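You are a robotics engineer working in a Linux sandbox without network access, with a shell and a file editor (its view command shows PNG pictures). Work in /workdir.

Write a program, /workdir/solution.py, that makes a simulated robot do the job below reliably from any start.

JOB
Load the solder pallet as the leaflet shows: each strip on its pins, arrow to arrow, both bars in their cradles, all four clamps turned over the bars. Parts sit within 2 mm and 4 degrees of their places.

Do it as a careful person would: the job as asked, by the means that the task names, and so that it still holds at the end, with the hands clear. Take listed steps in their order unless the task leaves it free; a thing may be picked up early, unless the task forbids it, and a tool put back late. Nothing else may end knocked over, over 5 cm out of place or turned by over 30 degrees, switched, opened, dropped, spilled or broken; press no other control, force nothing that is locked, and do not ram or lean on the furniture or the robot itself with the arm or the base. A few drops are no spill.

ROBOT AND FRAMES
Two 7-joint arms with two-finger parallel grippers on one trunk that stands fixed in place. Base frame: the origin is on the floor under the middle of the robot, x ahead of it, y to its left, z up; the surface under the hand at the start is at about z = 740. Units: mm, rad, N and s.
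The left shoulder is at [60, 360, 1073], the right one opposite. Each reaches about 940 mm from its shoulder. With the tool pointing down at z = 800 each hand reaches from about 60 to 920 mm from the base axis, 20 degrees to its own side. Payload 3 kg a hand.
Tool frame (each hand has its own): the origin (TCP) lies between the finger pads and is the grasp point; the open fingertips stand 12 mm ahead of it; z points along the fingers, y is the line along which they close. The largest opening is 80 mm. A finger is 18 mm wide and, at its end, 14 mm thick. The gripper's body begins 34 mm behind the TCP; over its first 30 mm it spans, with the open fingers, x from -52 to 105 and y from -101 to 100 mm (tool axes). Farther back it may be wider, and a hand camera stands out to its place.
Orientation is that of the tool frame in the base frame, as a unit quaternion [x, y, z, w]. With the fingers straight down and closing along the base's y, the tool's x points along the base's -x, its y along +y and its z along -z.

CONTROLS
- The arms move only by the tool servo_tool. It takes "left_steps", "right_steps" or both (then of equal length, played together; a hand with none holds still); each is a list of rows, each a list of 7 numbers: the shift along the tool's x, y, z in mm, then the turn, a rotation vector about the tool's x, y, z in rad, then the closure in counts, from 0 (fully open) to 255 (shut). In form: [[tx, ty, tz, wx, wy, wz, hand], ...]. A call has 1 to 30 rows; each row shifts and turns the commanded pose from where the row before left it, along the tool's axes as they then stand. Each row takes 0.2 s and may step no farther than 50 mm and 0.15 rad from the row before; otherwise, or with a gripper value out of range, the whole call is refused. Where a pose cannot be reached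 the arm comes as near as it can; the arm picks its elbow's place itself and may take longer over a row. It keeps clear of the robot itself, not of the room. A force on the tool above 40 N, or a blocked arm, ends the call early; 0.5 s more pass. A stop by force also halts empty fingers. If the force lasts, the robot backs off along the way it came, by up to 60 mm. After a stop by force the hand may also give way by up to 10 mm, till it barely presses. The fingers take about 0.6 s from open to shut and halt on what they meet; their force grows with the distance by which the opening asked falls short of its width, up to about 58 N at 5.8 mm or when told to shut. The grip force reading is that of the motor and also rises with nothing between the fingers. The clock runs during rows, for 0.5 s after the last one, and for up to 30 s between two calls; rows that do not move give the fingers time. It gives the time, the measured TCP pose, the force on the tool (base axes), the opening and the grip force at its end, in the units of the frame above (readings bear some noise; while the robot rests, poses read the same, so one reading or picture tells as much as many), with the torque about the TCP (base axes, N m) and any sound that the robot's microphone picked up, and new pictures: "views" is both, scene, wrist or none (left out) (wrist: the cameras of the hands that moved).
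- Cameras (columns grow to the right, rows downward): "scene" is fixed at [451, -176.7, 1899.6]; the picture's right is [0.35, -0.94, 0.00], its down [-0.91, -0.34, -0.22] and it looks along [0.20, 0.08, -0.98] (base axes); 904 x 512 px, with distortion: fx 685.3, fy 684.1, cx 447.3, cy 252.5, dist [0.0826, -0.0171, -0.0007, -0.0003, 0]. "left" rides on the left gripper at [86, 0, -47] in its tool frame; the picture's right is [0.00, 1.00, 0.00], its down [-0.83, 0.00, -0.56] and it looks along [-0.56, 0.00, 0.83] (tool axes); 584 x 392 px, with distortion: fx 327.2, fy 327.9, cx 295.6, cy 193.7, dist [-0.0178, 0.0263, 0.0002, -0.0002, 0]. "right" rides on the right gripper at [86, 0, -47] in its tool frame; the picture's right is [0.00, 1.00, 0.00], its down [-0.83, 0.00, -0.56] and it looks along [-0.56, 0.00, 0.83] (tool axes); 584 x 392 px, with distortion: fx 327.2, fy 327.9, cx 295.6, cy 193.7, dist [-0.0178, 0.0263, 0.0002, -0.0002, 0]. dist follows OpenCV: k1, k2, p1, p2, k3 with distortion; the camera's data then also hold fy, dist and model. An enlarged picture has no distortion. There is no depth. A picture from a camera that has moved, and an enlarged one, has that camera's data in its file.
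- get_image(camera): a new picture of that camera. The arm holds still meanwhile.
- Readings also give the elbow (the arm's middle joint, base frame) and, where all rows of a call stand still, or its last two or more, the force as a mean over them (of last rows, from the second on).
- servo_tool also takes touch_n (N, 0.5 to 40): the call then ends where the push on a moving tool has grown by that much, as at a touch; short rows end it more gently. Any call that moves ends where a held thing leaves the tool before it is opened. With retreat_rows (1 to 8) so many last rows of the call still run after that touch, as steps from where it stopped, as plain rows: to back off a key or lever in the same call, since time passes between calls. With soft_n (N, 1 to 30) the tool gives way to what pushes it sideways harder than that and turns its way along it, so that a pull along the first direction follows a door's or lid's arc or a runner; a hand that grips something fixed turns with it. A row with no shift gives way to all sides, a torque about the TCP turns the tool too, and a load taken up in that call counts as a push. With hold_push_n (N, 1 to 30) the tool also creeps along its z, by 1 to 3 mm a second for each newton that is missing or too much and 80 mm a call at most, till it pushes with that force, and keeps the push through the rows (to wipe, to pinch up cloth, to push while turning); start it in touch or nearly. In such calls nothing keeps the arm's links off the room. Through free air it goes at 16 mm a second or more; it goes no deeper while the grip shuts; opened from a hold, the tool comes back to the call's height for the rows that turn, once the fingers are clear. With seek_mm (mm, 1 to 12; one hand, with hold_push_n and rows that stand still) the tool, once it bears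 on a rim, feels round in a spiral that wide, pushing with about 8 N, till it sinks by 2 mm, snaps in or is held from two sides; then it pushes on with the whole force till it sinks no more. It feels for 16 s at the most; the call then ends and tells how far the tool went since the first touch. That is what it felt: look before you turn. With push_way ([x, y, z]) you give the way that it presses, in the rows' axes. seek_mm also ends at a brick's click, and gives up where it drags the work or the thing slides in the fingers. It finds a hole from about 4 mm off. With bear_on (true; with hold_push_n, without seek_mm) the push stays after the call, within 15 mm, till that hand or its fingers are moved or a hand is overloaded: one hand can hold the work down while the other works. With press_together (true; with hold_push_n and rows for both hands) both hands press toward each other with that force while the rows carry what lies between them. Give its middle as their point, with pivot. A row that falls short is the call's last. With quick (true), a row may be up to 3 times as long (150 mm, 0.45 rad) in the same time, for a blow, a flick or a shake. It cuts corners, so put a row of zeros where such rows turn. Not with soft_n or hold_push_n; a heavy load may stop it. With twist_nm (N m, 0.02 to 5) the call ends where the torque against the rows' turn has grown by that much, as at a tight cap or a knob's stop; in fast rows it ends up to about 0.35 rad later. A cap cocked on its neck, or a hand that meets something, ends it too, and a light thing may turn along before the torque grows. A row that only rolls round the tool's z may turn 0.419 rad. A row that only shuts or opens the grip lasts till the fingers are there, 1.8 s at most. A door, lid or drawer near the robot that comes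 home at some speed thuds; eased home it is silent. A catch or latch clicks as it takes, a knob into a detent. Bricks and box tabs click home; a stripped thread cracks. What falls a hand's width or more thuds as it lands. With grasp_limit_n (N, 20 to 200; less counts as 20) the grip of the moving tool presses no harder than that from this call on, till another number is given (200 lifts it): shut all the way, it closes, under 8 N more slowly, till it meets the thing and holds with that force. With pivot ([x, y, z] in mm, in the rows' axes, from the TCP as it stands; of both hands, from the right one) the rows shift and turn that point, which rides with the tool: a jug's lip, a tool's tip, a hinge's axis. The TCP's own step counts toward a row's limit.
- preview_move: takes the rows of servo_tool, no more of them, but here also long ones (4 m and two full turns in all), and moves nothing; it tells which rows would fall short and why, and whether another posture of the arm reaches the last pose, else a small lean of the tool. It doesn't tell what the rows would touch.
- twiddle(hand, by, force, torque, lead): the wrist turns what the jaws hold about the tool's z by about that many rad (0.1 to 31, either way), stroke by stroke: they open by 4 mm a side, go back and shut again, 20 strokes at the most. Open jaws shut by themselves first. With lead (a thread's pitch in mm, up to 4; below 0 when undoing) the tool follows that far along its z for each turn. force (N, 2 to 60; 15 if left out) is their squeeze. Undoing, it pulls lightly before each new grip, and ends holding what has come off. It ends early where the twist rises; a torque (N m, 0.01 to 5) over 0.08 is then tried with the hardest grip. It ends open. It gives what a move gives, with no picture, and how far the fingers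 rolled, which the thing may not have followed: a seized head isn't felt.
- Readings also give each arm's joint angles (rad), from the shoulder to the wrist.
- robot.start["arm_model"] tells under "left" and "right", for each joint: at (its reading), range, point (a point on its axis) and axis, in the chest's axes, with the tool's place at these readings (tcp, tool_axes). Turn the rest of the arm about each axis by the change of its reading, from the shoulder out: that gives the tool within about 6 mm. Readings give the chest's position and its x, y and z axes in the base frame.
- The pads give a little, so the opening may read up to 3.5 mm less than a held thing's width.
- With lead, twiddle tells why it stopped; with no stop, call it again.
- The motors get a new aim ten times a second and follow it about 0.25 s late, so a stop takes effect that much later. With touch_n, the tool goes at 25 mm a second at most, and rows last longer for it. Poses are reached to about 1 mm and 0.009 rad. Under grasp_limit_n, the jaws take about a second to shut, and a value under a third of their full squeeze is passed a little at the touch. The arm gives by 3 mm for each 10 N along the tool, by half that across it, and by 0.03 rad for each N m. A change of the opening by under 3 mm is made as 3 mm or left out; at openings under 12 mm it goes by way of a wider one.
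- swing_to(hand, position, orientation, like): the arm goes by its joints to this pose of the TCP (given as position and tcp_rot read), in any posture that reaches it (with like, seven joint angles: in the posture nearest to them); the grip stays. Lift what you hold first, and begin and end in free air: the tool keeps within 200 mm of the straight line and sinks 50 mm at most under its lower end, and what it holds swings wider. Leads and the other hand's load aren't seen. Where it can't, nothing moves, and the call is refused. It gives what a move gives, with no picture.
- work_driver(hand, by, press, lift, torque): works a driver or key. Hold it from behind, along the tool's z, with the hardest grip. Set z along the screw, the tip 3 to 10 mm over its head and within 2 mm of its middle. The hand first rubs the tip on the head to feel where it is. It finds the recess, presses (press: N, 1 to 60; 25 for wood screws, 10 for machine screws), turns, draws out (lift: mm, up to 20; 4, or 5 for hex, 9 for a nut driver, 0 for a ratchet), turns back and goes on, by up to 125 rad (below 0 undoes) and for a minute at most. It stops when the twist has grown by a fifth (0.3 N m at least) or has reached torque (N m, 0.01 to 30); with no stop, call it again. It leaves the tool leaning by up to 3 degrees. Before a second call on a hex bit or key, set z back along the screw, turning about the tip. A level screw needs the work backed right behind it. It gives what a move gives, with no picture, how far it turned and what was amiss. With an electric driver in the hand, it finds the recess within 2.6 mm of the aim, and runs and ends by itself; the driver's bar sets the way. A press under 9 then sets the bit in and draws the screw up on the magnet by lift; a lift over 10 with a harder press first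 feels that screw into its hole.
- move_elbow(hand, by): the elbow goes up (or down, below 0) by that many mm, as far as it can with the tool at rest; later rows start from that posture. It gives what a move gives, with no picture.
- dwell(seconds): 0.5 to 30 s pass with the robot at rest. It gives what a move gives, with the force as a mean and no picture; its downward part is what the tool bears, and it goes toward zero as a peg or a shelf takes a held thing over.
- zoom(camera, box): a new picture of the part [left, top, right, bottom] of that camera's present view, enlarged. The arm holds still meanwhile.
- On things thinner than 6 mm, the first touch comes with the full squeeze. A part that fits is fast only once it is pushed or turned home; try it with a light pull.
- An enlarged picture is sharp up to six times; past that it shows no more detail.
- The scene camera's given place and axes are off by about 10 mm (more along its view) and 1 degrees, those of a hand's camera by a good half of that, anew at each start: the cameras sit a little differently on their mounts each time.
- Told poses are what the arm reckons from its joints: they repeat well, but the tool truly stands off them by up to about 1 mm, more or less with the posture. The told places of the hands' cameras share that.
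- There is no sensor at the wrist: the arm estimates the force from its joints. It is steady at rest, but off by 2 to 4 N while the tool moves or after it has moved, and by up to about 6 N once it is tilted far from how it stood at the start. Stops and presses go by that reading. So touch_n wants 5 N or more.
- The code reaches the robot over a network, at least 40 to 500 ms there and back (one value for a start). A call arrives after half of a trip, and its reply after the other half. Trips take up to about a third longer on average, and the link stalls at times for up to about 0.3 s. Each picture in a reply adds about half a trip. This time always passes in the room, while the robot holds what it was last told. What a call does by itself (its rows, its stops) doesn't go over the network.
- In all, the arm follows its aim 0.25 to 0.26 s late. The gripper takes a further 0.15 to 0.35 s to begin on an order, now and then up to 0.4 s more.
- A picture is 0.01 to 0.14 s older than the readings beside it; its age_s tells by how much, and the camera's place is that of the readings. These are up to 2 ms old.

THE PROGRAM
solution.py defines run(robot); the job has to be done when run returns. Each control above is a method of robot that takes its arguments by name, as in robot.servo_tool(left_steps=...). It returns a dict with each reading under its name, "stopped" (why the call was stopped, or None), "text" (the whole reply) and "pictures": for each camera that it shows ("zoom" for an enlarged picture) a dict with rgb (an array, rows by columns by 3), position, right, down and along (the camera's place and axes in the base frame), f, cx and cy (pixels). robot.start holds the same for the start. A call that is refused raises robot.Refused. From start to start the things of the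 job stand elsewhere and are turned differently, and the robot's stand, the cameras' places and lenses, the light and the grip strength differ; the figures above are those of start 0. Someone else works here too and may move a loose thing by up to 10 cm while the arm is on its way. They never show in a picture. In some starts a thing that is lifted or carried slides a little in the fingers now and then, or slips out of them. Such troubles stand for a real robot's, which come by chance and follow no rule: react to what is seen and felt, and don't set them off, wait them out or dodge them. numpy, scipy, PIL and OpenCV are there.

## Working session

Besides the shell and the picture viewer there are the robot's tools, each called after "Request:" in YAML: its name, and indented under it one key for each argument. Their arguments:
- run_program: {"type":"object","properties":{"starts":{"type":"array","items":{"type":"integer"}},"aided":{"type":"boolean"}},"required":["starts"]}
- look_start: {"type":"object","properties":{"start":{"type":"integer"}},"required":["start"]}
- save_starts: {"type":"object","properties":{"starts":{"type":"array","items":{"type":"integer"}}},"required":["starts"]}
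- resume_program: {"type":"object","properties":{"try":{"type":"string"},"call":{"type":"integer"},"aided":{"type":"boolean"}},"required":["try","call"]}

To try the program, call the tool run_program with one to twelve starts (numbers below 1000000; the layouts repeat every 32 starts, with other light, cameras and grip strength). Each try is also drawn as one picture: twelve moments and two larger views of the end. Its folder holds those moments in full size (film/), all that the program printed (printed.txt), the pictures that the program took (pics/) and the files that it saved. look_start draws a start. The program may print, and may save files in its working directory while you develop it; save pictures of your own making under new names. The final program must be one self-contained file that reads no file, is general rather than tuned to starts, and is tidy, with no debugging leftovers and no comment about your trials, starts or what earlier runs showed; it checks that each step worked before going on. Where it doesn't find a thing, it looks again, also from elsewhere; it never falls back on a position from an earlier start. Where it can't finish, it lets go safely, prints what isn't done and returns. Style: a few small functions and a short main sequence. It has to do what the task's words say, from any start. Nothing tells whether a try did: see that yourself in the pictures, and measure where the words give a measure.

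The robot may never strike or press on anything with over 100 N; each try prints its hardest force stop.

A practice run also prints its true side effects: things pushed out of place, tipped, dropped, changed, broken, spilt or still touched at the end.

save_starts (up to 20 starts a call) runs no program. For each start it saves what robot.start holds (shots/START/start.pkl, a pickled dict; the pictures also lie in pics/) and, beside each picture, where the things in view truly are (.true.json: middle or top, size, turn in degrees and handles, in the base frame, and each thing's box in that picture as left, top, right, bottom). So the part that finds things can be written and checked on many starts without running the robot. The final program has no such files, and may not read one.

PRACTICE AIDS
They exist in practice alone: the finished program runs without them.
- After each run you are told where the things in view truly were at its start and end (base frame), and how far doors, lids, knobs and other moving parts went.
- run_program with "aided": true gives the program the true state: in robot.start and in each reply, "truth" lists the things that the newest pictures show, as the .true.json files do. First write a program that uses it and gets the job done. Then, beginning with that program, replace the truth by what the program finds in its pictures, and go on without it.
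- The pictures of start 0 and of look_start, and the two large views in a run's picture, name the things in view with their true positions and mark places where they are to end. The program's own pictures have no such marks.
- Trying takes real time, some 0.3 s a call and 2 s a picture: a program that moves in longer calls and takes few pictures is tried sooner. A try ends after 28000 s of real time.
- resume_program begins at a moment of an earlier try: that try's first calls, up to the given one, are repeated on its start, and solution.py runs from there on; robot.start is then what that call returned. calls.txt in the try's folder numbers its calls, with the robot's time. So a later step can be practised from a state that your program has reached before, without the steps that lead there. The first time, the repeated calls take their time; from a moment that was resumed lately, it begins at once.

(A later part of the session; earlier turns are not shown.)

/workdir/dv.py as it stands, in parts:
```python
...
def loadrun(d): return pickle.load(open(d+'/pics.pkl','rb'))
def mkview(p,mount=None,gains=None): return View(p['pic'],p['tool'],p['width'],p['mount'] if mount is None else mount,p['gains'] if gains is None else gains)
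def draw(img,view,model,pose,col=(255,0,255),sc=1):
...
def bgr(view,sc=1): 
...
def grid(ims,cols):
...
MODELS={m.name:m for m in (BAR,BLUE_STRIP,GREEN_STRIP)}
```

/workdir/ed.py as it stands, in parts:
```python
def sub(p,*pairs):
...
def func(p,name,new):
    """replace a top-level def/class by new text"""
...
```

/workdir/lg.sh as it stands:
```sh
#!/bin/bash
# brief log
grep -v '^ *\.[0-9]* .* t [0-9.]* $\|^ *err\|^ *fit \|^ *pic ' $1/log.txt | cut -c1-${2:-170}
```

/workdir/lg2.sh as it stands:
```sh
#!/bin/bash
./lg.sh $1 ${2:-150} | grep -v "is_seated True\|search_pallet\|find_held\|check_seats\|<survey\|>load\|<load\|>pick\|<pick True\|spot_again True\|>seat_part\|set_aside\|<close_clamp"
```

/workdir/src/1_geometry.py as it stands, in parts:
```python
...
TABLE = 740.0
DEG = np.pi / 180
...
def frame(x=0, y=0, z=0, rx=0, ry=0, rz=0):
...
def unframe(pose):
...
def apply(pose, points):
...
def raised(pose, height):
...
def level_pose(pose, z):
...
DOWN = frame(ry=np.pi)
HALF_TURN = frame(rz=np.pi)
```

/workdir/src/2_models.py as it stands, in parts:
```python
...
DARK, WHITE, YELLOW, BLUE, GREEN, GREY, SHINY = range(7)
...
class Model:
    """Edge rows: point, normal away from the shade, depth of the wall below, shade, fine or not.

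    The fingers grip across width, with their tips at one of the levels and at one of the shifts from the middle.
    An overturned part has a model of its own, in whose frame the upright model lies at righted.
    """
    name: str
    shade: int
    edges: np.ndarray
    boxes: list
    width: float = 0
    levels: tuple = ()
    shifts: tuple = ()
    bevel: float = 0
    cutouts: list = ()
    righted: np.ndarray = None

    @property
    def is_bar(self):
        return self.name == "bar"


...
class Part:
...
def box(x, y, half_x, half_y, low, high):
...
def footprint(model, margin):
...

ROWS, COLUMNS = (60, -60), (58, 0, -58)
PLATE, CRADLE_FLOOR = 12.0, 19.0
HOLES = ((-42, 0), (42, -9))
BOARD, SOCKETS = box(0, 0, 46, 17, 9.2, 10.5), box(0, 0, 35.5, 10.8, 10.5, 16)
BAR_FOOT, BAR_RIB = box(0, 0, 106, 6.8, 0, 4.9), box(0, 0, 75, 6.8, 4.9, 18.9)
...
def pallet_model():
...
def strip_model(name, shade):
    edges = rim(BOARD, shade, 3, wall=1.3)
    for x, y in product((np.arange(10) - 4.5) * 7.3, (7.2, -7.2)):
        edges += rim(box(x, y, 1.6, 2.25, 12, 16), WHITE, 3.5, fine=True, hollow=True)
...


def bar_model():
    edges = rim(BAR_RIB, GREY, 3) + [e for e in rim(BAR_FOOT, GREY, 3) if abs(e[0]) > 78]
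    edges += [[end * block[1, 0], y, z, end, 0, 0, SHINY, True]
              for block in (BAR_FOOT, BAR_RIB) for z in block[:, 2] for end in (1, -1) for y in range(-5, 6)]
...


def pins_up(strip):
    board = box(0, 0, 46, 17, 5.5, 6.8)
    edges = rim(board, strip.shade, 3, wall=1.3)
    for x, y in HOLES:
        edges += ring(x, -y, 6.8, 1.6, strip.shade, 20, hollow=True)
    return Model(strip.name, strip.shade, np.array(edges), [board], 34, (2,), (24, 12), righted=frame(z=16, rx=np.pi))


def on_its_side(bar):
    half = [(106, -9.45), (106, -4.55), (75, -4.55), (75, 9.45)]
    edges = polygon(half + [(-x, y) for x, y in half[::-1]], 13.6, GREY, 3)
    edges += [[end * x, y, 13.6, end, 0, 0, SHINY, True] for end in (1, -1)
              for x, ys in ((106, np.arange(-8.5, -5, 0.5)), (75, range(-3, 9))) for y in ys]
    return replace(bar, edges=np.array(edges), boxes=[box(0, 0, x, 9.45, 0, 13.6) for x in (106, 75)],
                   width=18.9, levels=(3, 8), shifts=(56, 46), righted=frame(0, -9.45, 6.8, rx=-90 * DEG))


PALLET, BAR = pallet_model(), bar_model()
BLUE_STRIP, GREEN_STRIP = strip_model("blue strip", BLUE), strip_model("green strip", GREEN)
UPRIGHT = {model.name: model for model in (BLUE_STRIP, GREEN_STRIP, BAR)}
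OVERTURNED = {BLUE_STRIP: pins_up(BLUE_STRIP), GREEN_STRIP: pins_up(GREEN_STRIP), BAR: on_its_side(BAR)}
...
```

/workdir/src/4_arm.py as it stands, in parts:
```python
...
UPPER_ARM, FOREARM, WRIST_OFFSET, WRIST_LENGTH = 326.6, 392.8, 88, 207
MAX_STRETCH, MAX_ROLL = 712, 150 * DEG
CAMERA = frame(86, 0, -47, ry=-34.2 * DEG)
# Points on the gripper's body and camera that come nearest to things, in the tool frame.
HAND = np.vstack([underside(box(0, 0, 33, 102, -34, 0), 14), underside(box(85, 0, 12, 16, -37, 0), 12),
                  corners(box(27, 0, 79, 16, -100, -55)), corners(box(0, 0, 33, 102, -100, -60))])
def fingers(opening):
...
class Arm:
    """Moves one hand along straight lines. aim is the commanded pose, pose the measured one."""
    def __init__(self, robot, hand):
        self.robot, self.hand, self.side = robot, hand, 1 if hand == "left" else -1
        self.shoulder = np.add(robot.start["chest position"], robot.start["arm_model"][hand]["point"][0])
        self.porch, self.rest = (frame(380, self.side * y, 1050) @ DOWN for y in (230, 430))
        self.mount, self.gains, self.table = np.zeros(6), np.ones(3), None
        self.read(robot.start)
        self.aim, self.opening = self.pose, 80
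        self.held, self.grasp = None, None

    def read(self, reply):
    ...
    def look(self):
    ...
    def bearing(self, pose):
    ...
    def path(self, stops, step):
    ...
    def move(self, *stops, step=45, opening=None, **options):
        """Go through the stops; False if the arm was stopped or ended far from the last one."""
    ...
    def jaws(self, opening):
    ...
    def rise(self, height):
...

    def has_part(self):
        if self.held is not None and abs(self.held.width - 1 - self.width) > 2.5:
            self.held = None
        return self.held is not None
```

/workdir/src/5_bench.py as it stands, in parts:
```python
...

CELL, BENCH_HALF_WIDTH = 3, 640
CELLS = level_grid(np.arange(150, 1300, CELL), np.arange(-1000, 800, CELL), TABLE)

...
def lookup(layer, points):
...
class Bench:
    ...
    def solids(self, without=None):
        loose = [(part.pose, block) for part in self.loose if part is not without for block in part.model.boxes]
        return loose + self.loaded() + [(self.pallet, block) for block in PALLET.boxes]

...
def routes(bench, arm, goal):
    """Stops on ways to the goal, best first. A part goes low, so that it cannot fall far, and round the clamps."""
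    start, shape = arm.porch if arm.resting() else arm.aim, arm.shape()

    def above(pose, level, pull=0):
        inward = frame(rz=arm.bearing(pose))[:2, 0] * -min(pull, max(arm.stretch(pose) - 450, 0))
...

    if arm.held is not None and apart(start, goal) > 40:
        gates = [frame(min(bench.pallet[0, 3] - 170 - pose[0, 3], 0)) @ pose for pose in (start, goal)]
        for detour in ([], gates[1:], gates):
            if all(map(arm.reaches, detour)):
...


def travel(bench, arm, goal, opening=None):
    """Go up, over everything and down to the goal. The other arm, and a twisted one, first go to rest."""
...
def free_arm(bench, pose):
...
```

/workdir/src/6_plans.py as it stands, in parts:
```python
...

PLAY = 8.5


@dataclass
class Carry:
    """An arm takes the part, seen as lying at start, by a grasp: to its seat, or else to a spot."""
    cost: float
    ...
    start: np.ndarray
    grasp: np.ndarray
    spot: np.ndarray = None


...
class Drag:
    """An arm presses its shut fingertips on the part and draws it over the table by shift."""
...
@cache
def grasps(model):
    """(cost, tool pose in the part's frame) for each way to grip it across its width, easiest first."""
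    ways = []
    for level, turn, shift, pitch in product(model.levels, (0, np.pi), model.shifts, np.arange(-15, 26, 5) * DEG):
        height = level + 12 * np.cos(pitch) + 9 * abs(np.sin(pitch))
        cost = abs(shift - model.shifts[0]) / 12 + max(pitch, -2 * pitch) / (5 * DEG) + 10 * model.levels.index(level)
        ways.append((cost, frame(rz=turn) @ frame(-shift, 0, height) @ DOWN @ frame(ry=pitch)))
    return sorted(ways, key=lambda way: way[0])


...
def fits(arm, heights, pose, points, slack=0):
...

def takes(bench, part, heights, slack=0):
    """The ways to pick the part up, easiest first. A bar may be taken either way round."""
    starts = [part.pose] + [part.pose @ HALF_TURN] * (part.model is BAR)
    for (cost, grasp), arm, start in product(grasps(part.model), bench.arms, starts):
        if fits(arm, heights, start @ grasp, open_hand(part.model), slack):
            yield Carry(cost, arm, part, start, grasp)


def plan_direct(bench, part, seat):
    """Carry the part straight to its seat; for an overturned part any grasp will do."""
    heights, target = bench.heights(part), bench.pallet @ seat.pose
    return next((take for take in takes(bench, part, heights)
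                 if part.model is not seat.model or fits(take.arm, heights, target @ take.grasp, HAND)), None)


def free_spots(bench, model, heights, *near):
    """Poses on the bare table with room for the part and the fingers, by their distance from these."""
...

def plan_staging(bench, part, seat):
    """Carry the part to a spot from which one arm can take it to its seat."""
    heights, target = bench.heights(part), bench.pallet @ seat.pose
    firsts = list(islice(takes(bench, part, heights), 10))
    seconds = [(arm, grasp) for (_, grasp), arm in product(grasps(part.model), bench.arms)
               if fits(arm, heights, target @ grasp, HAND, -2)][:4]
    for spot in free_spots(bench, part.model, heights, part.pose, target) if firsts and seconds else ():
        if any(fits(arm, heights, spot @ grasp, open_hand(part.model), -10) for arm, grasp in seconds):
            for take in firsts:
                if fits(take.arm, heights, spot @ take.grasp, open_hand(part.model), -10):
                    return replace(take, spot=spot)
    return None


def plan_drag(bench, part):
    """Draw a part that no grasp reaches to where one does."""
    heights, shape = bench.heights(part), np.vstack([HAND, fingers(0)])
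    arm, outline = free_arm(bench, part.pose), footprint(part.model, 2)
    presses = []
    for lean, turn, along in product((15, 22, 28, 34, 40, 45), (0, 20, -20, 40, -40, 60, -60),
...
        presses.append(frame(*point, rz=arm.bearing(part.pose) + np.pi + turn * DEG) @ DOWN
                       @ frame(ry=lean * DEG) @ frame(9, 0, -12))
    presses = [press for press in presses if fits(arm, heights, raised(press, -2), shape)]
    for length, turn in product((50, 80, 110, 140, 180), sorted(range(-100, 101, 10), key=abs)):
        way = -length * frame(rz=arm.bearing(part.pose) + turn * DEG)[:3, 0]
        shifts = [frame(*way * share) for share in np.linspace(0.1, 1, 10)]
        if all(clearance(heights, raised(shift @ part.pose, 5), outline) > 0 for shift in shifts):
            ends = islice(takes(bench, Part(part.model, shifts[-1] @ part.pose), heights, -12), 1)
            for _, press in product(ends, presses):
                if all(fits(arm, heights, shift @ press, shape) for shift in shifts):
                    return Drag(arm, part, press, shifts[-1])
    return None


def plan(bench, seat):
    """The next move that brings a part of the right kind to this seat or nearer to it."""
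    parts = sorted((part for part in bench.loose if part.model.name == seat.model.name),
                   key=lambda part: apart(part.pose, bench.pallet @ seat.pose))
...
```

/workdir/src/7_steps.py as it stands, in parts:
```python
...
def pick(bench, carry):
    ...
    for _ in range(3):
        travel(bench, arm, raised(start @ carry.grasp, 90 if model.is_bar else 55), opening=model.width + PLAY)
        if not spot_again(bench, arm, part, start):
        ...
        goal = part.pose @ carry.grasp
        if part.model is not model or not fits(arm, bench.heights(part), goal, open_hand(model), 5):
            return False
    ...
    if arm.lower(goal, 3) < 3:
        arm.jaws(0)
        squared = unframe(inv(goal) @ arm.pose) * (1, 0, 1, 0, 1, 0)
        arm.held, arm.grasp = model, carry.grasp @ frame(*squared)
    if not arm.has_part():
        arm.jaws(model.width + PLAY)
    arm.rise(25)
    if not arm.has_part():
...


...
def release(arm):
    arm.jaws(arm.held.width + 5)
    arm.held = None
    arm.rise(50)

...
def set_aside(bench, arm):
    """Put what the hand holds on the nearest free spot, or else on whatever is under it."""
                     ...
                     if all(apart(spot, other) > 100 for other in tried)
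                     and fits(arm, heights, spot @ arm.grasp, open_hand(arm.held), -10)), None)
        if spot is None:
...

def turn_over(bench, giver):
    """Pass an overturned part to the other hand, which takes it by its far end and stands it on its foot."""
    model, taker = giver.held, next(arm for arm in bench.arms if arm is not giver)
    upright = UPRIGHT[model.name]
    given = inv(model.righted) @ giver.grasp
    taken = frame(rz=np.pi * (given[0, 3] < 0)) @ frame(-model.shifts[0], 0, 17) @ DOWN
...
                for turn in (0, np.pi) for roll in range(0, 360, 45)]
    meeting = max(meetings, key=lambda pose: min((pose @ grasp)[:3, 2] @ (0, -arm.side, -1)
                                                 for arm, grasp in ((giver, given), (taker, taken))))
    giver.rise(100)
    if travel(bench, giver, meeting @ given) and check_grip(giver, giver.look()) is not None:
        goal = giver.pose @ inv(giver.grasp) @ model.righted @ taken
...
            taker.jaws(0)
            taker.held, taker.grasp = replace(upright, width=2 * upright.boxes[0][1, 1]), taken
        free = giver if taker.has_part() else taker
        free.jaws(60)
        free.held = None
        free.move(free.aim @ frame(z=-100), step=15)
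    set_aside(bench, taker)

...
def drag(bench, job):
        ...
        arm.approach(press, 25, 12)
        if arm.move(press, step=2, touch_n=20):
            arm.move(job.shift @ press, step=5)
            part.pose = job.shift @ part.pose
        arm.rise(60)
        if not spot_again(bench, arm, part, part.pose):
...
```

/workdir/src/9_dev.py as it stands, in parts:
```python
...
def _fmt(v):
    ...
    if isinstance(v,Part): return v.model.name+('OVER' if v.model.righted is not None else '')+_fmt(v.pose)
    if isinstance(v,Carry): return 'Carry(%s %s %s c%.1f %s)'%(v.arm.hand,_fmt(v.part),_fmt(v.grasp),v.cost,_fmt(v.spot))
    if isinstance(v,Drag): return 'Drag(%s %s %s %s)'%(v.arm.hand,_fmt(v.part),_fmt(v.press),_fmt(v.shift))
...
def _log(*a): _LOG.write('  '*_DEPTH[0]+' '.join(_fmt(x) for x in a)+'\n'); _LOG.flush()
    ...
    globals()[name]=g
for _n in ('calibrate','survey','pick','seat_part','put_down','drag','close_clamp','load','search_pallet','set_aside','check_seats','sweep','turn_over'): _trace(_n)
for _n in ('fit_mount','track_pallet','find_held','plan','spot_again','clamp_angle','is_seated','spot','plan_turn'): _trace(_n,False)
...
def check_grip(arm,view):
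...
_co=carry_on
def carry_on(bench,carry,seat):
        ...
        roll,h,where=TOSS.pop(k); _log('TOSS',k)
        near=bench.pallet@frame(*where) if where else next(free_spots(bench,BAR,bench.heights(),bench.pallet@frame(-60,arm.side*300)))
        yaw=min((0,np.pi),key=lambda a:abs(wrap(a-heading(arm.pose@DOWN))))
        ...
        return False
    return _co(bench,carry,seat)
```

```bash
cd /workdir && python3 - <<'E'
from dv import *
R=loadrun('runs/022_start142')
print([i for i,p in enumerate(R['pics']) if 'spot_again' in p['tag']])
E
grep -A3 "TOSS 0" runs/022_start142/log.txt | cut -c1-150; python3 t28.py 022_start142:38,46:bl
```

```text
[21, 29, 30, 34, 38, 46, 54]
  TOSS 0
  .59 r [691.0 81.2 887.4 h82.0 t0.3] w 20.50 F [0.8, -1.1, -1.8] j [0.4, 1.0, 0.3, 1.1, -0.3, 1.1, -0.7] t 134.30 
  .60 r [582.3 -536.6 1057.5 h179.8 t80.2] w 20.50 F [3.5, -1.1, 0.4] j [-0.6, 0.7, -0.1, 1.6, 1.3, 2.3, -0.8] t 141.20 
  .61 r [722.9 -582.8 1058.6 h179.9 t79.9] w 20.50 F [5.5, -0.8, 0.9] j [-0.7, 1.4, 0.1, 0.4, 1.5, 2.2, -0.2] t 143.30 
022_start142 38 OVER m4.05 o1.00 d1.00 (722.5 -441.9 z2.3 h-154 t15) 1.3s
022_start142 46 OVER m4.08 o1.00 d1.00 (722.9 -441.8 z1.9 h-154 t14) 1.1s
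```

View /workdir/pics/t6.png

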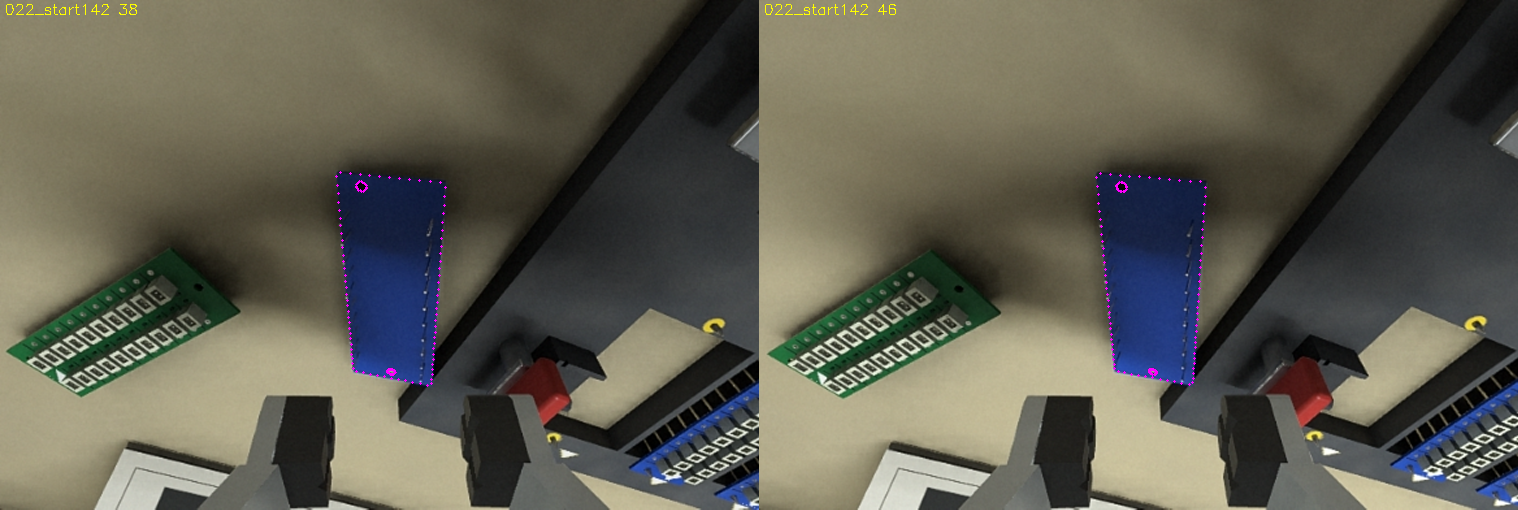

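```bash
cd /workdir && python3 - <<'E'
from ed import *
sub('2_models.py',
 ('''    The fingers grip across width, with their tips at one of the levels and at one of the shifts from the middle.
''','''    Grips: cost, the span between the fingers, the frame of their tips; the usual grip is the first.
'''),
 ('''    width: float = 0
    levels: tuple = ()
    shifts: tuple = ()
''','''    grips: list = ()
'''),
 ('''ROWS, COLUMNS =''','''def grips_across(span, levels, shifts):
    return [(abs(shift - shifts[0]) / 12 + 10 * levels.index(level), span, frame(-shift, 0, level))
            for level, shift in product(levels, shifts)]


ROWS, COLUMNS ='''),
 ('''    return Model(name, shade, np.array(edges), [BOARD, SOCKETS], 21.6, (10.6, 13.2), (0, -12, 12, -24, 24))''',
  '''    grips = grips_across(21.6, (10.6, 13.2), (0, -12, 12, -24, 24)) + [(8, 71, frame(z=10.6, rz=90 * DEG))]
    return Model(name, shade, np.array(edges), [BOARD, SOCKETS], grips)'''),
 ('''    return Model("bar", GREY, np.array(edges), [BAR_FOOT, BAR_RIB], 13.6, (6, 13.2), (36, 46, 56), bevel=0.45)''',
  '''    grips = grips_across(13.6, (6, 13.2), (36, 46, 56))
    return Model("bar", GREY, np.array(edges), [BAR_FOOT, BAR_RIB], grips, bevel=0.45)'''),
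 ('''    return Model(strip.name, strip.shade, np.array(edges), [board], 34, (2,), (24, 12), righted=frame(z=16, rx=np.pi))''',
  '''    return replace(strip, edges=np.array(edges), boxes=[board], grips=grips_across(34, (2, 4), (24, 12)),
                   righted=frame(z=16, rx=np.pi))'''),
 ('width=18.9, levels=(3, 8), shifts=(56, 46),','grips=grips_across(18.9, (3, 8), (56, 46)),'),
 ('''ROWS, COLUMNS = (60, -60), (58, 0, -58)''','''ROWS, COLUMNS = (60, -60), (58, 0, -58)'''),
 ('''PALLET, BAR = pallet_model(), bar_model()''','''PALLET, BAR = pallet_model(), bar_model()
PINS = [box(x + dx, y + dy, 1.5, 1.5, PLATE, 17.5) for x, y, (dx, dy) in product(ROWS, COLUMNS, HOLES)]'''))
sub('4_arm.py',
 ('self.held, self.grasp = None, None','self.held, self.grasp, self.span = None, None, None'),
 ('''    def has_part(self):
        if self.held is not None and abs(self.held.width - 1 - self.width) > 2.5:''','''    def grip(self, model, grasp, span):
        """Shut the fingers on a part; grasp is the tool's pose in its frame. Opens again after a miss."""
        self.jaws(0)
        self.held, self.grasp, self.span = model, grasp, span
        if not self.has_part():
            self.jaws(span + PLAY)

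    def let_go(self, play):
        self.jaws(min(self.span + play, 80))
        self.held = None

    def has_part(self):
        if self.held is not None and abs(self.span - 1 - self.width) > 2.5:'''),
 ('MAX_STRETCH, MAX_ROLL = 712, 150 * DEG\n','MAX_STRETCH, MAX_ROLL = 712, 150 * DEG\nPLAY = 8.5\n'))
sub('5_bench.py',('for block in PALLET.boxes]','for block in PALLET.boxes + PINS]'))
sub('6_plans.py',('PLAY = 8.5\n\n\n',''),
 ('''    grasp: np.ndarray
    spot''','''    grasp: np.ndarray
    span: float
    spot'''))
func('6_plans.py','grasps','''
def grasps(model):
    """(cost, tool pose in the part's frame, span) for each way to grip it, easiest first."""
    ways = []
    for (cost, span, tips), turn, pitch in product(model.grips, (0, np.pi), np.arange(-15, 26, 5) * DEG):
        tool = frame(z=12 * np.cos(pitch) + 9 * abs(np.sin(pitch))) @ DOWN @ frame(ry=pitch)
        ways.append((cost + max(pitch, -2 * pitch) / (5 * DEG), frame(rz=turn) @ tips @ tool, span))
    return sorted(ways, key=lambda way: way[0])
''')
func('6_plans.py','open_hand','''
def open_hand(span):
    return np.vstack([HAND, fingers(span + PLAY)])
''')
func('6_plans.py','takes','''
def takes(bench, part, heights, slack=0):
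    """The ways to pick the part up, easiest first. A bar may be taken either way round."""
    starts = [part.pose] + [part.pose @ HALF_TURN] * (part.model is BAR)
    for (cost, grasp, span), arm, start in product(grasps(part.model), bench.arms, starts):
        if fits(arm, heights, start @ grasp, open_hand(span), slack):
            yield Carry(cost, arm, part, start, grasp, span)


def can_seat(bench, arm, heights, seat, grasp, span, slack=0):
    """Whether this grasp takes a part to the seat; fingers at a strip's ends would cover its holes."""
    return span == seat.model.grips[0][1] and fits(arm, heights, bench.pallet @ seat.pose @ grasp, HAND, slack)
''')
func('6_plans.py','plan_direct','''
def plan_direct(bench, part, seat):
    """Carry the part straight to its seat or, if it is overturned, to the other hand."""
    heights = bench.heights(part)
    return next((take for take in takes(bench, part, heights) if part.model is not seat.model
                 or can_seat(bench, take.arm, heights, seat, take.grasp, take.span)), None)
''')
func('6_plans.py','plan_staging','''
def plan_staging(bench, part, seat):
    """Carry the part to a spot from which one arm can take it to its seat."""
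    heights = bench.heights(part)
    firsts = list(islice(takes(bench, part, heights), 10))
    seconds = [(arm, grasp, span) for (_, grasp, span), arm in product(grasps(seat.model), bench.arms)
               if can_seat(bench, arm, heights, seat, grasp, span, -2)][:4]
    for spot in free_spots(bench, part.model, heights, part.pose, bench.pallet @ seat.pose) if firsts else ():
        if any(fits(arm, heights, spot @ grasp, open_hand(span), -10) for arm, grasp, span in seconds):
            for take in firsts:
                if fits(take.arm, heights, spot @ take.grasp, open_hand(take.span), -10):
                    return replace(take, spot=spot)
    return None
''')
func('6_plans.py','plan_drag','''
def plan_drag(bench, part):
    """Draw a part that no grasp reaches, and away from what it touches, to where one does."""
    heights, shape = bench.heights(part), np.vstack([HAND, fingers(0)])
    arm, flat = free_arm(bench, part.pose), level_pose(part.pose, bench.pallet[2, 3])
    presses = []
    for lean, turn, along in product((15, 22, 28, 34, 40, 45), (0, 20, -20, 40, -40, 60, -60),
                                     (0, 30, -30, 55, -55) if part.model.is_bar else (0, 15, -15)):
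        point = apply(part.pose, [along, 0, part.model.boxes[-1][1, 2]])
        presses.append(frame(*point, rz=arm.bearing(flat) + np.pi + turn * DEG) @ DOWN
                       @ frame(ry=lean * DEG) @ frame(9, 0, -12))
    presses = [press for press in presses if fits(arm, heights, raised(press, -2), shape)]
    outline = apply(flat, footprint(part.model, 2))
    for length, turn in product((50, 80, 110, 140, 180), sorted(range(-170, 181, 10), key=abs)):
        way = -length * frame(rz=arm.bearing(flat) + turn * DEG)[:3, 0]
        shifts = [frame(*way * share) for share in np.linspace(0, 1, 11)]
        overlaps = [(lookup(heights, apply(shift, outline)) > TABLE + 5).mean() for shift in shifts]
        if (overlaps[0] < 0.5 and overlaps[-1] == 0 and np.diff(overlaps).max() <= 0
                and lookup(bench.bare | (heights > TABLE), apply(shifts[-1], outline)).mean() > 0.4):
            ends = islice(takes(bench, Part(part.model, shifts[-1] @ flat), heights, -12), 1)
            for _, press in product(ends, presses):
                if all(fits(arm, heights, shift @ press, shape) for shift in shifts):
                    return Drag(arm, part, press, shifts[-1])
    return None
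''')
sub('7_steps.py',
 ('opening=model.width + PLAY)','opening=carry.span + PLAY)'),
 ('goal, open_hand(model), 5)','goal, open_hand(carry.span), 5)'),
 ('''        arm.jaws(0)
        squared = unframe(inv(goal) @ arm.pose) * (1, 0, 1, 0, 1, 0)
        arm.held, arm.grasp = model, carry.grasp @ frame(*squared)
    if not arm.has_part():
        arm.jaws(model.width + PLAY)
''','''        squared = unframe(inv(goal) @ arm.pose) * (1, 0, 1, 0, 1, 0)
        arm.grip(model, carry.grasp @ frame(*squared), carry.span)
'''),
 ('''    arm.jaws(arm.held.width + 5)
    arm.held = None
''','''    arm.let_go(5)
'''),
 ('open_hand(arm.held), -10)','open_hand(arm.span), -10)'),
 ('''        if arm.move(press, step=2, touch_n=20):
            arm.move(job.shift @ press, step=5)
            part.pose = job.shift @ part.pose
''','''        if not arm.move(press, step=2, touch_n=15):
            press = raised(arm.pose, -1.5)
        arm.move(press, job.shift @ press, step=5)
        part.pose = job.shift @ part.pose
'''))
func('7_steps.py','turn_over','''
def turn_over(bench, giver):
    """Pass an overturned part to the other hand, which takes it by its far end and stands it on its foot."""
    model, taker = giver.held, next(arm for arm in bench.arms if arm is not giver)
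    upright, given = UPRIGHT[model.name], inv(model.righted) @ giver.grasp
    taken = frame(rz=np.pi * (given[0, 3] < 0)) @ frame(model.grips[0][2][0, 3], 0, 17) @ DOWN
    meetings = [bench.pallet @ frame(-60, 200, 240, rz=turn) @ frame(rx=roll * DEG)
                for turn in (0, np.pi) for roll in range(0, 360, 45)]
    meeting = max(meetings, key=lambda pose: min((pose @ grasp)[:3, 2] @ (0, -arm.side, -1)
                                                 for arm, grasp in ((giver, given), (taker, taken))))
    giver.rise(100)
    if travel(bench, giver, meeting @ given) and check_grip(giver, giver.look()) is not None:
        goal = giver.pose @ inv(giver.grasp) @ model.righted @ taken
        if taker.move(taker.porch, goal @ frame(z=-100), opening=60) and taker.move(goal, step=5, touch_n=12):
            taker.grip(upright, taken, 2 * upright.boxes[0][1, 1])
        if taker.has_part():
            giver.let_go(25)
        free = giver if taker.has_part() else taker
        free.move(free.aim @ frame(z=-100), step=15)
    set_aside(bench, taker)
''')
s=open('src/9_dev.py').read()
s=s.replace("'Carry(%s %s %s c%.1f %s)'%(v.arm.hand,_fmt(v.part),_fmt(v.grasp),v.cost,","'Carry(%s %s %s w%.0f c%.1f %s)'%(v.arm.hand,_fmt(v.part),_fmt(v.grasp),v.span,v.cost,")
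open('src/9_dev.py','w').write(s)
E
grep -n "\.width" src/[1-8]*.py | grep -v "self.width\|arm.width"; ./build.sh; python3 t_plan.py > o2.txt; grep -c FAIL o2.txt; grep -c DRAG o2.txt; cut -c1-200 o2.txt | head -12
```

```text
1458 solution.py
0
3
0 0.2s r r stagel[f0 s0 p-20] r r l r r l
1 0.1s r r r[f0 s-12 p0] r l r[f1 s0 p-10] r r
2 0.1s r r r r r r r l
3 0.2s r[f1 s0 p-20] r[f1 s0 p-10] stagel[] r[f0 s12 p0] l r l[f1 s0 p-10] r[f0 s46 p10] l
4 0.2s r[f1 s0 p-10] r[f1 s0 p-5] stagel[f0 s-24 p-20] r l r r r l
5 0.1s r r stagel[f1 s0 p-10] r r r l[f1 s0 p-5] r r
6 0.2s r[f0 s12 p0] r stagel[] r r r[f1 s0 p-20] DRAGl gre(-47,14) stagel[f0 s0 p-15] r r r
7 0.1s r r stagel[f0 s0 p-10] r r r r r l
8 0.2s r r stagel[f1 s-24 p-15] r l r[f0 s-24 p-10] stagel[f0 s0 p-5] r r r
9 0.1s r r r r r r[f1 s12 p0] r r
10 0.1s r r r r r missing r l
11 0.2s r r r[f0 s24 p0] r l stager[f1 s0 p-5] r r l
```

```bash
cd /workdir && python3 - <<'E'
from ed import *
sub('6_plans.py',('''        if (overlaps[0] < 0.5 and overlaps[-1] == 0 and np.diff(overlaps).max() <= 0
                and lookup(bench.bare | (heights > TABLE), apply(shifts[-1], outline)).mean() > 0.4):
            ends = islice(takes(bench, Part(part.model, shifts[-1] @ flat), heights, -12), 1)
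''','''        end = shifts[-1] @ flat
        if (overlaps[0] < 0.5 and overlaps[-1] == 0 and np.diff(overlaps).max() <= 0
                and end[0, 3] > bench.pallet[0, 3] + LANE - 30):
            ends = islice(takes(bench, Part(part.model, end), heights, -12), 1)
'''))
sub('5_bench.py',('CELL, BENCH_HALF_WIDTH = 3, 640\n','''# From the pallet's middle: how far the free room extends to either side, and the lane in front of it.
BENCH_HALF_WIDTH, LANE = 640, -170
CELL = 3
'''),('bench.pallet[0, 3] - 170 - pose[0, 3]','bench.pallet[0, 3] + LANE - pose[0, 3]'))
s=open('src/9_dev.py').read()
s=s.replace("bench.pallet@frame(-60,arm.side*300)","bench.pallet@frame(-40,290)")
s=s.replace("    return _co(bench,carry,seat)\n","""    if DROP and k not in _DROPPED and carry.spot is None and arm.held is seat.model:
        _DROPPED.add(k); _ST['drop']=(arm,_RNG.uniform(0,1))
    try: return _co(bench,carry,seat)
    finally: _ST['drop']=None
DROP=False; _DROPPED=set(); _RNG=np.random.default_rng(int(_tm.time()))
_mv=Arm.move
def _mv2(self,*stops,**k):
    d=_ST.get('drop')
    if not d or d[0] is not self or self.held is None: return _mv(self,*stops,**k)
    _ST['drop']=None
    poses=self.path([self.aim,*stops,stops[-1]],k.get('step',45))
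    n=len(poses)-1; at=int(n*(0.45+0.55*d[1]))-3
    rows=[[*map(float,unframe(inv(a)@b)),255 if i<at else 255*(1-(self.span+12)/80)] for i,(a,b) in enumerate(zip(poses,poses[1:]))][:at+4]
    first=len(rows)%30
    for part in (rows[:first],rows[first:]):
        if part: self.read(self.robot.servo_tool(**{self.hand+'_steps':part}))
    self.aim=self.pose; self.rise(15); self.jaws(0); _log('DROP',self.held,inv(_ST['bench'].pallet)@self.pose); return False
Arm.move=_mv2
""")
open('src/9_dev.py','w').write(s)
E
sed -i 's/^TOSS=.*/TOSS={0:(100,135,None),3:(100,135,None),6:(80,130,None),7:(70,125,None)}/' src/9_dev.py; ./build.sh;  python3 t_plan.py > o2.txt; grep -c FAIL o2.txt; grep -c DRAG o2.txt
```

```text
1478 solution.py
0
3
```

Request:
run_program:
  starts: [142]

```text
start 142: the program ran to its end; ended at 774 s after 311 calls; force stops 0; side effects: none; picture: runs/023_start142/film.png
truly, at the start (base frame, mm): green socket strip middle [764.0, 201.0, 748.0], turned -97.0 degrees; green socket strip middle [780.0, -525.0, 748.0], turned -128.0 degrees; green socket strip middle [769.0, -30.0, 748.0], turned 105.0 degrees; blue socket strip middle [627.0, -510.0, 748.0], turned 95.0 degrees; blue socket strip middle [691.0, 83.0, 748.0], turned 172.0 degrees; blue socket strip middle [481.0, -436.0, 748.0], turned -162.0 degrees; hold-down bar middle [510.0, -119.0, 749.0], turned 88.0 degrees; hold-down bar middle [610.0, -698.0, 749.0], turned -99.0 degrees; front right turn clamp middle [608.0, -389.0, 774.0], turned to 0.0 degrees (shut 0.0, open 90.0); front left turn clamp middle [608.0, -151.0, 774.0], turned to 0.0 degrees (shut 0.0, open 90.0); black solder pallet middle [665.0, -270.0, 752.0], turned -90.0 degrees;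 back right turn clamp middle [728.0, -389.0, 774.0], turned to 0.0 degrees (shut 0.0, open 90.0); back left turn clamp middle [728.0, -151.0, 774.0], turned to 0.0 degrees (shut 0.0, open 90.0)
truly, at the end (base frame, mm): green socket strip middle [764.0, 201.0, 748.0], turned -97.0 degrees; green socket strip middle [780.0, -525.0, 748.0], turned -128.0 degrees; green socket strip middle [769.0, -30.0, 748.0], turned 105.0 degrees; blue socket strip middle [627.0, -510.0, 748.0], turned 95.0 degrees; blue socket strip middle [629.0, -90.0, 748.0], turned -89.0 degrees; blue socket strip middle [481.0, -436.0, 748.0], turned -162.0 degrees; hold-down bar middle [510.0, -119.0, 749.0], turned 88.0 degrees; hold-down bar middle [610.0, -698.0, 749.0], turned -99.0 degrees; front right turn clamp middle [608.0, -389.0, 774.0], turned to 0.0 degrees (shut 0.0, open 90.0); sealed lead carton middle [742.0, 666.0, 1000.0], turned -87.0 degrees; back right turn clamp middle [728.0, -389.0, 774.0], turned to 0.0 degrees (shut 0.0, open 90.0); black solder pallet middle [665.0, -270.0, 752.0], turned -90.0 degrees
truly, parts that move: front right turn clamp turns from 0 (shut) to 90 (open) degrees: 0 at the start, 0 to 0 on the way, 0 at the end; front left turn clamp turns from 0 (shut) to 90 (open) degrees: 0 at the start, 0 to 0 on the way, 0 at the end; back right turn clamp turns from 0 (shut) to 90 (open) degrees: 0 at the start, 0 to 0 on the way, 0 at the end; back left turn clamp turns from 0 (shut) to 90 (open) degrees: 0 at the start, 0 to 0 on the way, 0 at the end
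Stopped: a blue strip could not be put in its place
Not done: a blue strip is not in its place; a blue strip is not in its place; a blue strip is not in its place; a green strip is not in its place; a green strip is not in its place; a green strip is not in its place; a bar is not in its place; a bar is not in its place; a clamp is not turned over its bar; a clamp is not turned over its bar; a clamp is not turned over its bar; a clamp is not turned over its bar
```

```bash
cd /workdir && r=runs/023_start142; ./lg2.sh $r 170 | grep -v "track_pallet\|is_seated\|sweep" | sed -n 9,32p; n=$(grep -n ">turn_over" $r/log.txt | head -1 | cut -d: -f1); sed -n "$((n-3)),$((n+16))p" $r/log.txt | grep -v "^ *fit\|^ *err" | cut -c1-200
```

```text
  <plan Carry(right blue strip[688.9 78.6 739.9 h81.9 t0.0] [0.0 0.0 22.6 h0.0 t0.0] w22 c0.0 None) 0.0s
  TOSS 0
  >survey 
        .61 r [573.3 -284.4 1059.6 h8.5 t10.3] w 80.00 F [1.1, 1.6, 0.5] j [-0.8, 0.1, 1.0, 2.0, -0.0, 1.3, 0.0] t 144.90  heard: thud
      noted blue strip[480.7 -437.3 739.9 h-72.0 t0.0] bar[509.8 -120.6 739.9 h87.8 t0.0] bar[610.0 -698.2 739.9 h81.2 t0.0] blue strip[622.8 -509.9 739.9 h5.3 t0.0] gree
  <plan Carry(right blue strip[613.1 -13.4 739.9 h9.3 t0.0] [0.0 0.0 22.6 h0.0 t0.0] w22 c0.0 None) 0.0s
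  <pick False 1.5s
  <plan Carry(right blue stripOVER[614.7 -12.8 739.9 h-170.5 t0.0] [-24.0 0.0 14.0 h0.0 t0.0] w34 c0.0 None) 0.0s
  >turn_over  right
    .89 r [629.5 -54.9 957.2 h-179.3 t69.4] w 3.50 F [3.4, -0.6, -0.1] j [-0.9, 1.5, 1.4, 2.1, -0.4, 0.4, -2.9] t 212.00 STOP stopped in row 12 (right hand): the held thi
  <turn_over None 0.0s
  >survey 
      noted blue strip[480.7 -437.2 739.9 h-71.9 t0.0] bar[509.8 -120.8 739.9 h87.8 t0.0] bar[610.4 -698.5 739.9 h81.2 t0.0] blue strip[623.1 -510.4 739.9 h5.0 t0.0] gree
  <plan Carry(right blue strip[611.3 -14.8 739.9 h10.2 t0.0] [0.0 0.0 22.6 h0.0 t0.0] w22 c0.0 None) 0.0s
  <pick False 1.2s
  <plan Carry(right blue stripOVER[613.1 -14.4 739.9 h-169.6 t0.0] [-24.0 0.0 14.0 h0.0 t0.0] w34 c0.0 None) 0.0s
  >turn_over  right
    slide blue strip [-4.59, 0.56, 9.95, -0.01, 7.52, -0.17]
  <turn_over None 0.4s
    >put_down  right [630.0 -90.0 739.9 h180.0 t0.0]
      slide blue strip [-2.3, 0.78, 1.08, -0.0, -2.26, -0.04]
    <put_down True 0.5s
  >survey 
      noted blue strip[480.6 -437.4 739.9 h-71.9 t0.0] bar[509.9 -120.4 739.9 h87.8 t0.0] bar[610.3 -698.5 739.9 h81.2 t0.0] blue strip[623.4 -510.2 739.9 h5.2 t0.0] gree
    .86 r [638.3 -9.6 753.3 h-170.8 t0.3] w 32.50 F [0.1, 0.1, 1.1] j [-0.1, 1.0, 0.7, 1.6, -0.9, 0.8, -2.3] t 204.80 
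    .87 r [638.7 -10.0 777.7 h-170.8 t0.3] w 32.50 F [0.3, -0.3, -0.8] j [-0.1, 1.0, 0.7, 1.6, -0.8, 0.9, -2.3] t 206.30 
  <pick True 1.2s
  >turn_over  right
    .88 r [637.9 -9.2 878.2 h-170.8 t0.3] w 32.50 F [-0.2, 1.4, -1.5] j [-0.2, 0.8, 0.9, 1.7, -0.8, 1.0, -2.3] t 209.00 
    .89 r [629.5 -54.9 957.2 h-179.3 t69.4] w 3.50 F [3.4, -0.6, -0.1] j [-0.9, 1.5, 1.4, 2.1, -0.4, 0.4, -2.9] t 212.00 STOP stopped in row 12 (right hand): the held thing left the tool; the commande
    >set_aside  left
    <set_aside None 0.0s
  <turn_over None 0.0s
  >set_aside  right
  <set_aside None 0.0s
  >survey 
    >check_seats 
      >search_pallet 
        .90 r [572.0 -284.8 1058.7 h8.3 t9.9] w 79.50 F [0.8, 1.3, -1.3] j [-1.0, 0.0, 1.1, 2.0, -0.0, 1.3, 0.0] t 219.40 
        .91 r [571.9 -284.4 1058.7 h8.6 t9.9] w 79.50 F [1.0, 0.9, -0.8] j [-1.0, 0.0, 1.1, 2.0, -0.0, 1.3, 0.0] t 220.80 
        pic 30
      <search_pallet  0.2s
      .93 r [740.6 -267.8 855.7 h7.7 t20.0] w 79.50 F [2.2, -0.8, 0.5] j [-0.3, 1.1, 0.7, 1.2, -0.6, 1.5, 0.3] t 224.10 
      pic 31
```

```bash
cd /workdir && r=runs/023_start142; for n in $(grep -n ">turn_over" $r/log.txt | sed -n 2,3p | cut -d: -f1); do sed -n "$((n-3)),$((n+13))p" $r/log.txt | grep -v "^ *err" | cut -c1-190 | grep -v "fit blue"; echo; done; grep -c ">turn_over" $r/log.txt; python3 - <<'E'
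from dv import *
R=loadrun('runs/023_start142'); ims=[]
for i,p in enumerate(R['pics']):
    if p['tag'].endswith('turn_over') and len(ims)<2:
        v=mkview(p); im=bgr(v,1.3); m=OVERTURNED[MODELS[p['held']]]; draw(im,v,m,v.tool@inv(p['grasp']),sc=1.3); ims.append(im); print(i)
cv2.imwrite('pics/t6.png',grid(ims,2))
E
```

```text
    .116 r [636.7 -9.9 753.7 h-169.7 t0.4] w 32.50 F [-0.1, 0.7, 0.9] j [-0.1, 1.0, 0.7, 1.6, -0.9, 0.8, -2.3] t 280.90 
    .117 r [636.6 -10.4 778.7 h-169.8 t0.4] w 32.50 F [-0.2, 0.9, -2.5] j [-0.1, 1.0, 0.7, 1.6, -0.8, 0.9, -2.3] t 282.40 
  <pick True 1.5s
  >turn_over  right
    .118 r [636.5 -10.4 878.5 h-169.8 t0.4] w 32.50 F [0.8, 1.0, -1.0] j [-0.2, 0.8, 0.9, 1.7, -0.7, 1.0, -2.4] t 285.10 
    .119 r [627.4 -68.5 979.9 h179.9 t89.8] w 32.50 F [2.7, -0.2, -0.6] j [-1.0, 1.7, 1.4, 2.1, -0.1, 0.5, -3.2] t 289.20 
    pic 39
    <find_held [598.7 -44.9 979.2 h172.7 t89.9] 0.4s

    .158 r [662.8 -89.5 754.5 h179.8 t0.5] w 32.50 F [0.3, -0.2, -0.7] j [-0.2, 1.0, 0.7, 1.7, -0.8, 0.8, -2.2] t 388.60 
    .159 r [662.7 -89.7 779.2 h179.8 t0.5] w 32.50 F [0.9, -0.8, -3.0] j [-0.2, 1.0, 0.7, 1.7, -0.8, 0.8, -2.3] t 390.10 
  <pick True 1.4s
  >turn_over  right
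    .160 r [662.7 -90.3 879.3 h179.8 t0.5] w 32.50 F [-1.3, -0.2, -0.5] j [-0.3, 0.8, 0.8, 1.7, -0.7, 0.9, -2.3] t 392.80 
    .161 r [583.5 -71.4 977.8 h0.4 t87.3] w 32.50 F [4.0, -0.9, -1.0] j [-1.0, 1.2, 1.4, 2.2, 0.8, 0.5, -0.8] t 399.50 
    .162 r [581.1 -71.2 980.6 h179.8 t89.8] w 32.50 F [4.5, -2.2, 0.0] j [-1.0, 1.2, 1.4, 2.2, 0.8, 0.6, -0.7] t 400.80 
    pic 50
    <find_held None 0.4s
    >set_aside  left

6
39
50
```

View /workdir/pics/t6.png

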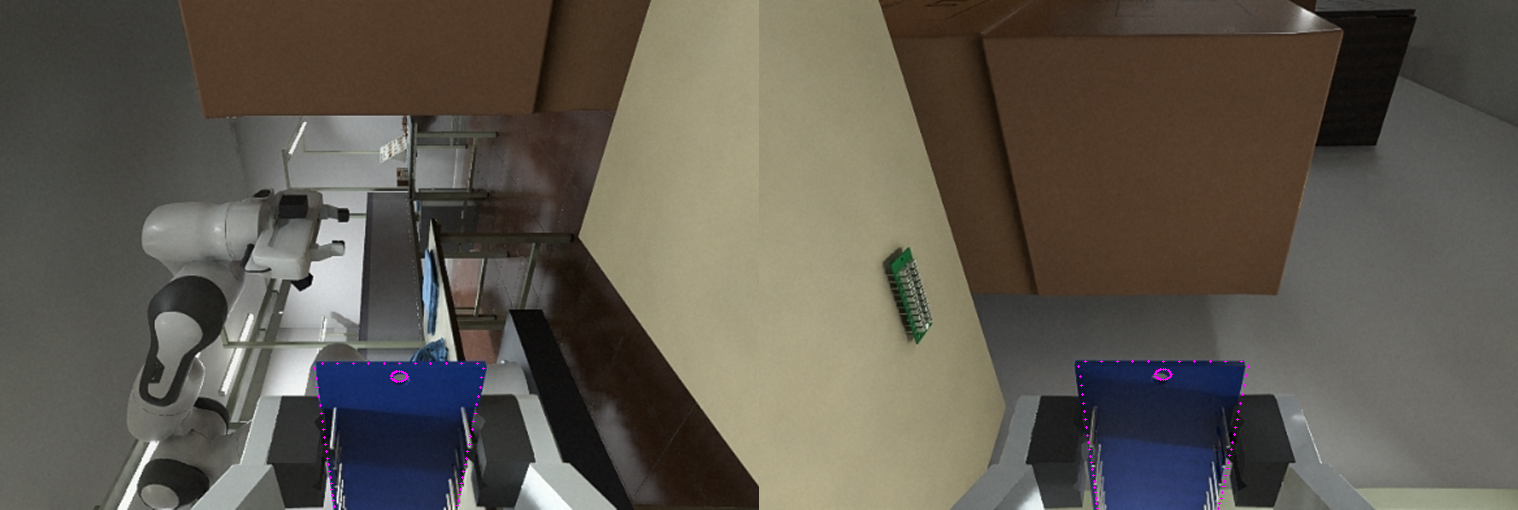

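```bash
cd /workdir && r=runs/023_start142; grep -v "fit blue\|^ *err" $r/log.txt | awk '/>turn_over/{f=1} /<turn_over/{f=0} f' | grep "^ *\.\|find_held" | cut -c1-215 | sed -n 3,24p
```

```text
    .118 r [636.5 -10.4 878.5 h-169.8 t0.4] w 32.50 F [0.8, 1.0, -1.0] j [-0.2, 0.8, 0.9, 1.7, -0.7, 1.0, -2.4] t 285.10 
    .119 r [627.4 -68.5 979.9 h179.9 t89.8] w 32.50 F [2.7, -0.2, -0.6] j [-1.0, 1.7, 1.4, 2.1, -0.1, 0.5, -3.2] t 289.20 
    <find_held [598.7 -44.9 979.2 h172.7 t89.9] 0.4s
    .121 l [586.9 58.3 977.5 h-7.3 t89.8] w 60.00 F [1.4, 0.9, -2.9] j [0.3, 0.5, -0.1, 2.0, 1.6, 1.6, -1.0] t 294.50 
    .122 l [573.3 -41.1 977.9 h-7.3 t89.7] w 60.00 F [2.5, 1.9, -3.5] j [0.4, 0.5, 0.0, 2.0, 1.8, 1.4, -0.9] t 299.40 
    .123 l [573.4 -40.8 978.1 h-7.3 t90.0] w 0.00 F [2.2, 1.6, -3.4] j [0.4, 0.5, 0.0, 2.0, 1.8, 1.4, -1.0] t 300.90 
    .124 l [573.4 -40.8 978.1 h-7.3 t90.0] w 42.20 F [2.3, 1.7, -3.3] j [0.4, 0.5, 0.0, 2.0, 1.8, 1.4, -1.0] t 302.20 
    .125 l [586.6 58.8 978.1 h-7.3 t90.0] w 42.20 F [1.7, 0.1, -3.8] j [0.3, 0.5, -0.1, 2.0, 1.6, 1.6, -1.0] t 304.40 
    .160 r [662.7 -90.3 879.3 h179.8 t0.5] w 32.50 F [-1.3, -0.2, -0.5] j [-0.3, 0.8, 0.8, 1.7, -0.7, 0.9, -2.3] t 392.80 
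    .161 r [583.5 -71.4 977.8 h0.4 t87.3] w 32.50 F [4.0, -0.9, -1.0] j [-1.0, 1.2, 1.4, 2.2, 0.8, 0.5, -0.8] t 399.50 
    .162 r [581.1 -71.2 980.6 h179.8 t89.8] w 32.50 F [4.5, -2.2, 0.0] j [-1.0, 1.2, 1.4, 2.2, 0.8, 0.6, -0.7] t 400.80 
    <find_held None 0.4s
    .197 r [574.6 -30.8 878.9 h-0.8 t0.1] w 32.50 F [1.9, -0.9, -0.6] j [0.9, 0.5, -0.3, 2.0, 0.2, 0.7, 0.4] t 484.30 
    .198 r [580.6 -69.5 980.0 h0.6 t89.9] w 32.50 F [5.0, -0.9, 0.2] j [0.1, 0.4, 0.0, 2.1, 1.7, 1.5, -1.0] t 488.80 
    <find_held None 0.4s
    .234 r [653.8 -91.0 878.6 h-179.0 t0.2] w 32.50 F [1.7, -0.4, -0.6] j [-0.3, 0.8, 0.8, 1.8, -0.7, 0.9, -2.3] t 577.00 
    .235 r [583.6 -70.3 976.4 h0.5 t87.2] w 32.50 F [1.5, -2.1, -0.5] j [-1.0, 1.2, 1.4, 2.2, 0.8, 0.5, -0.8] t 583.90 
    .236 r [581.2 -69.3 980.1 h-0.2 t89.8] w 32.50 F [5.4, -1.9, -0.3] j [-1.0, 1.2, 1.4, 2.2, 0.8, 0.6, -0.7] t 585.20 
    <find_held [612.1 -44.6 980.1 h7.1 t89.8] 0.5s
    .238 l [590.5 83.0 989.1 h-167.3 t77.7] w 60.00 F [1.5, 1.5, -1.6] j [0.6, 0.3, -0.5, 2.2, 1.8, 1.3, -3.6] t 592.70 
    .239 l [624.3 59.1 979.4 h-172.6 t89.9] w 60.00 F [0.0, 1.7, -1.5] j [1.4, 1.2, -1.3, 2.2, 2.7, 2.1, -3.6] t 594.80 
    .240 l [637.1 -39.1 979.5 h-172.6 t89.9] w 60.00 F [0.8, 2.0, -2.7] j [1.4, 1.2, -1.2, 2.0, 2.8, 1.9, -3.6] t 599.70 
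```

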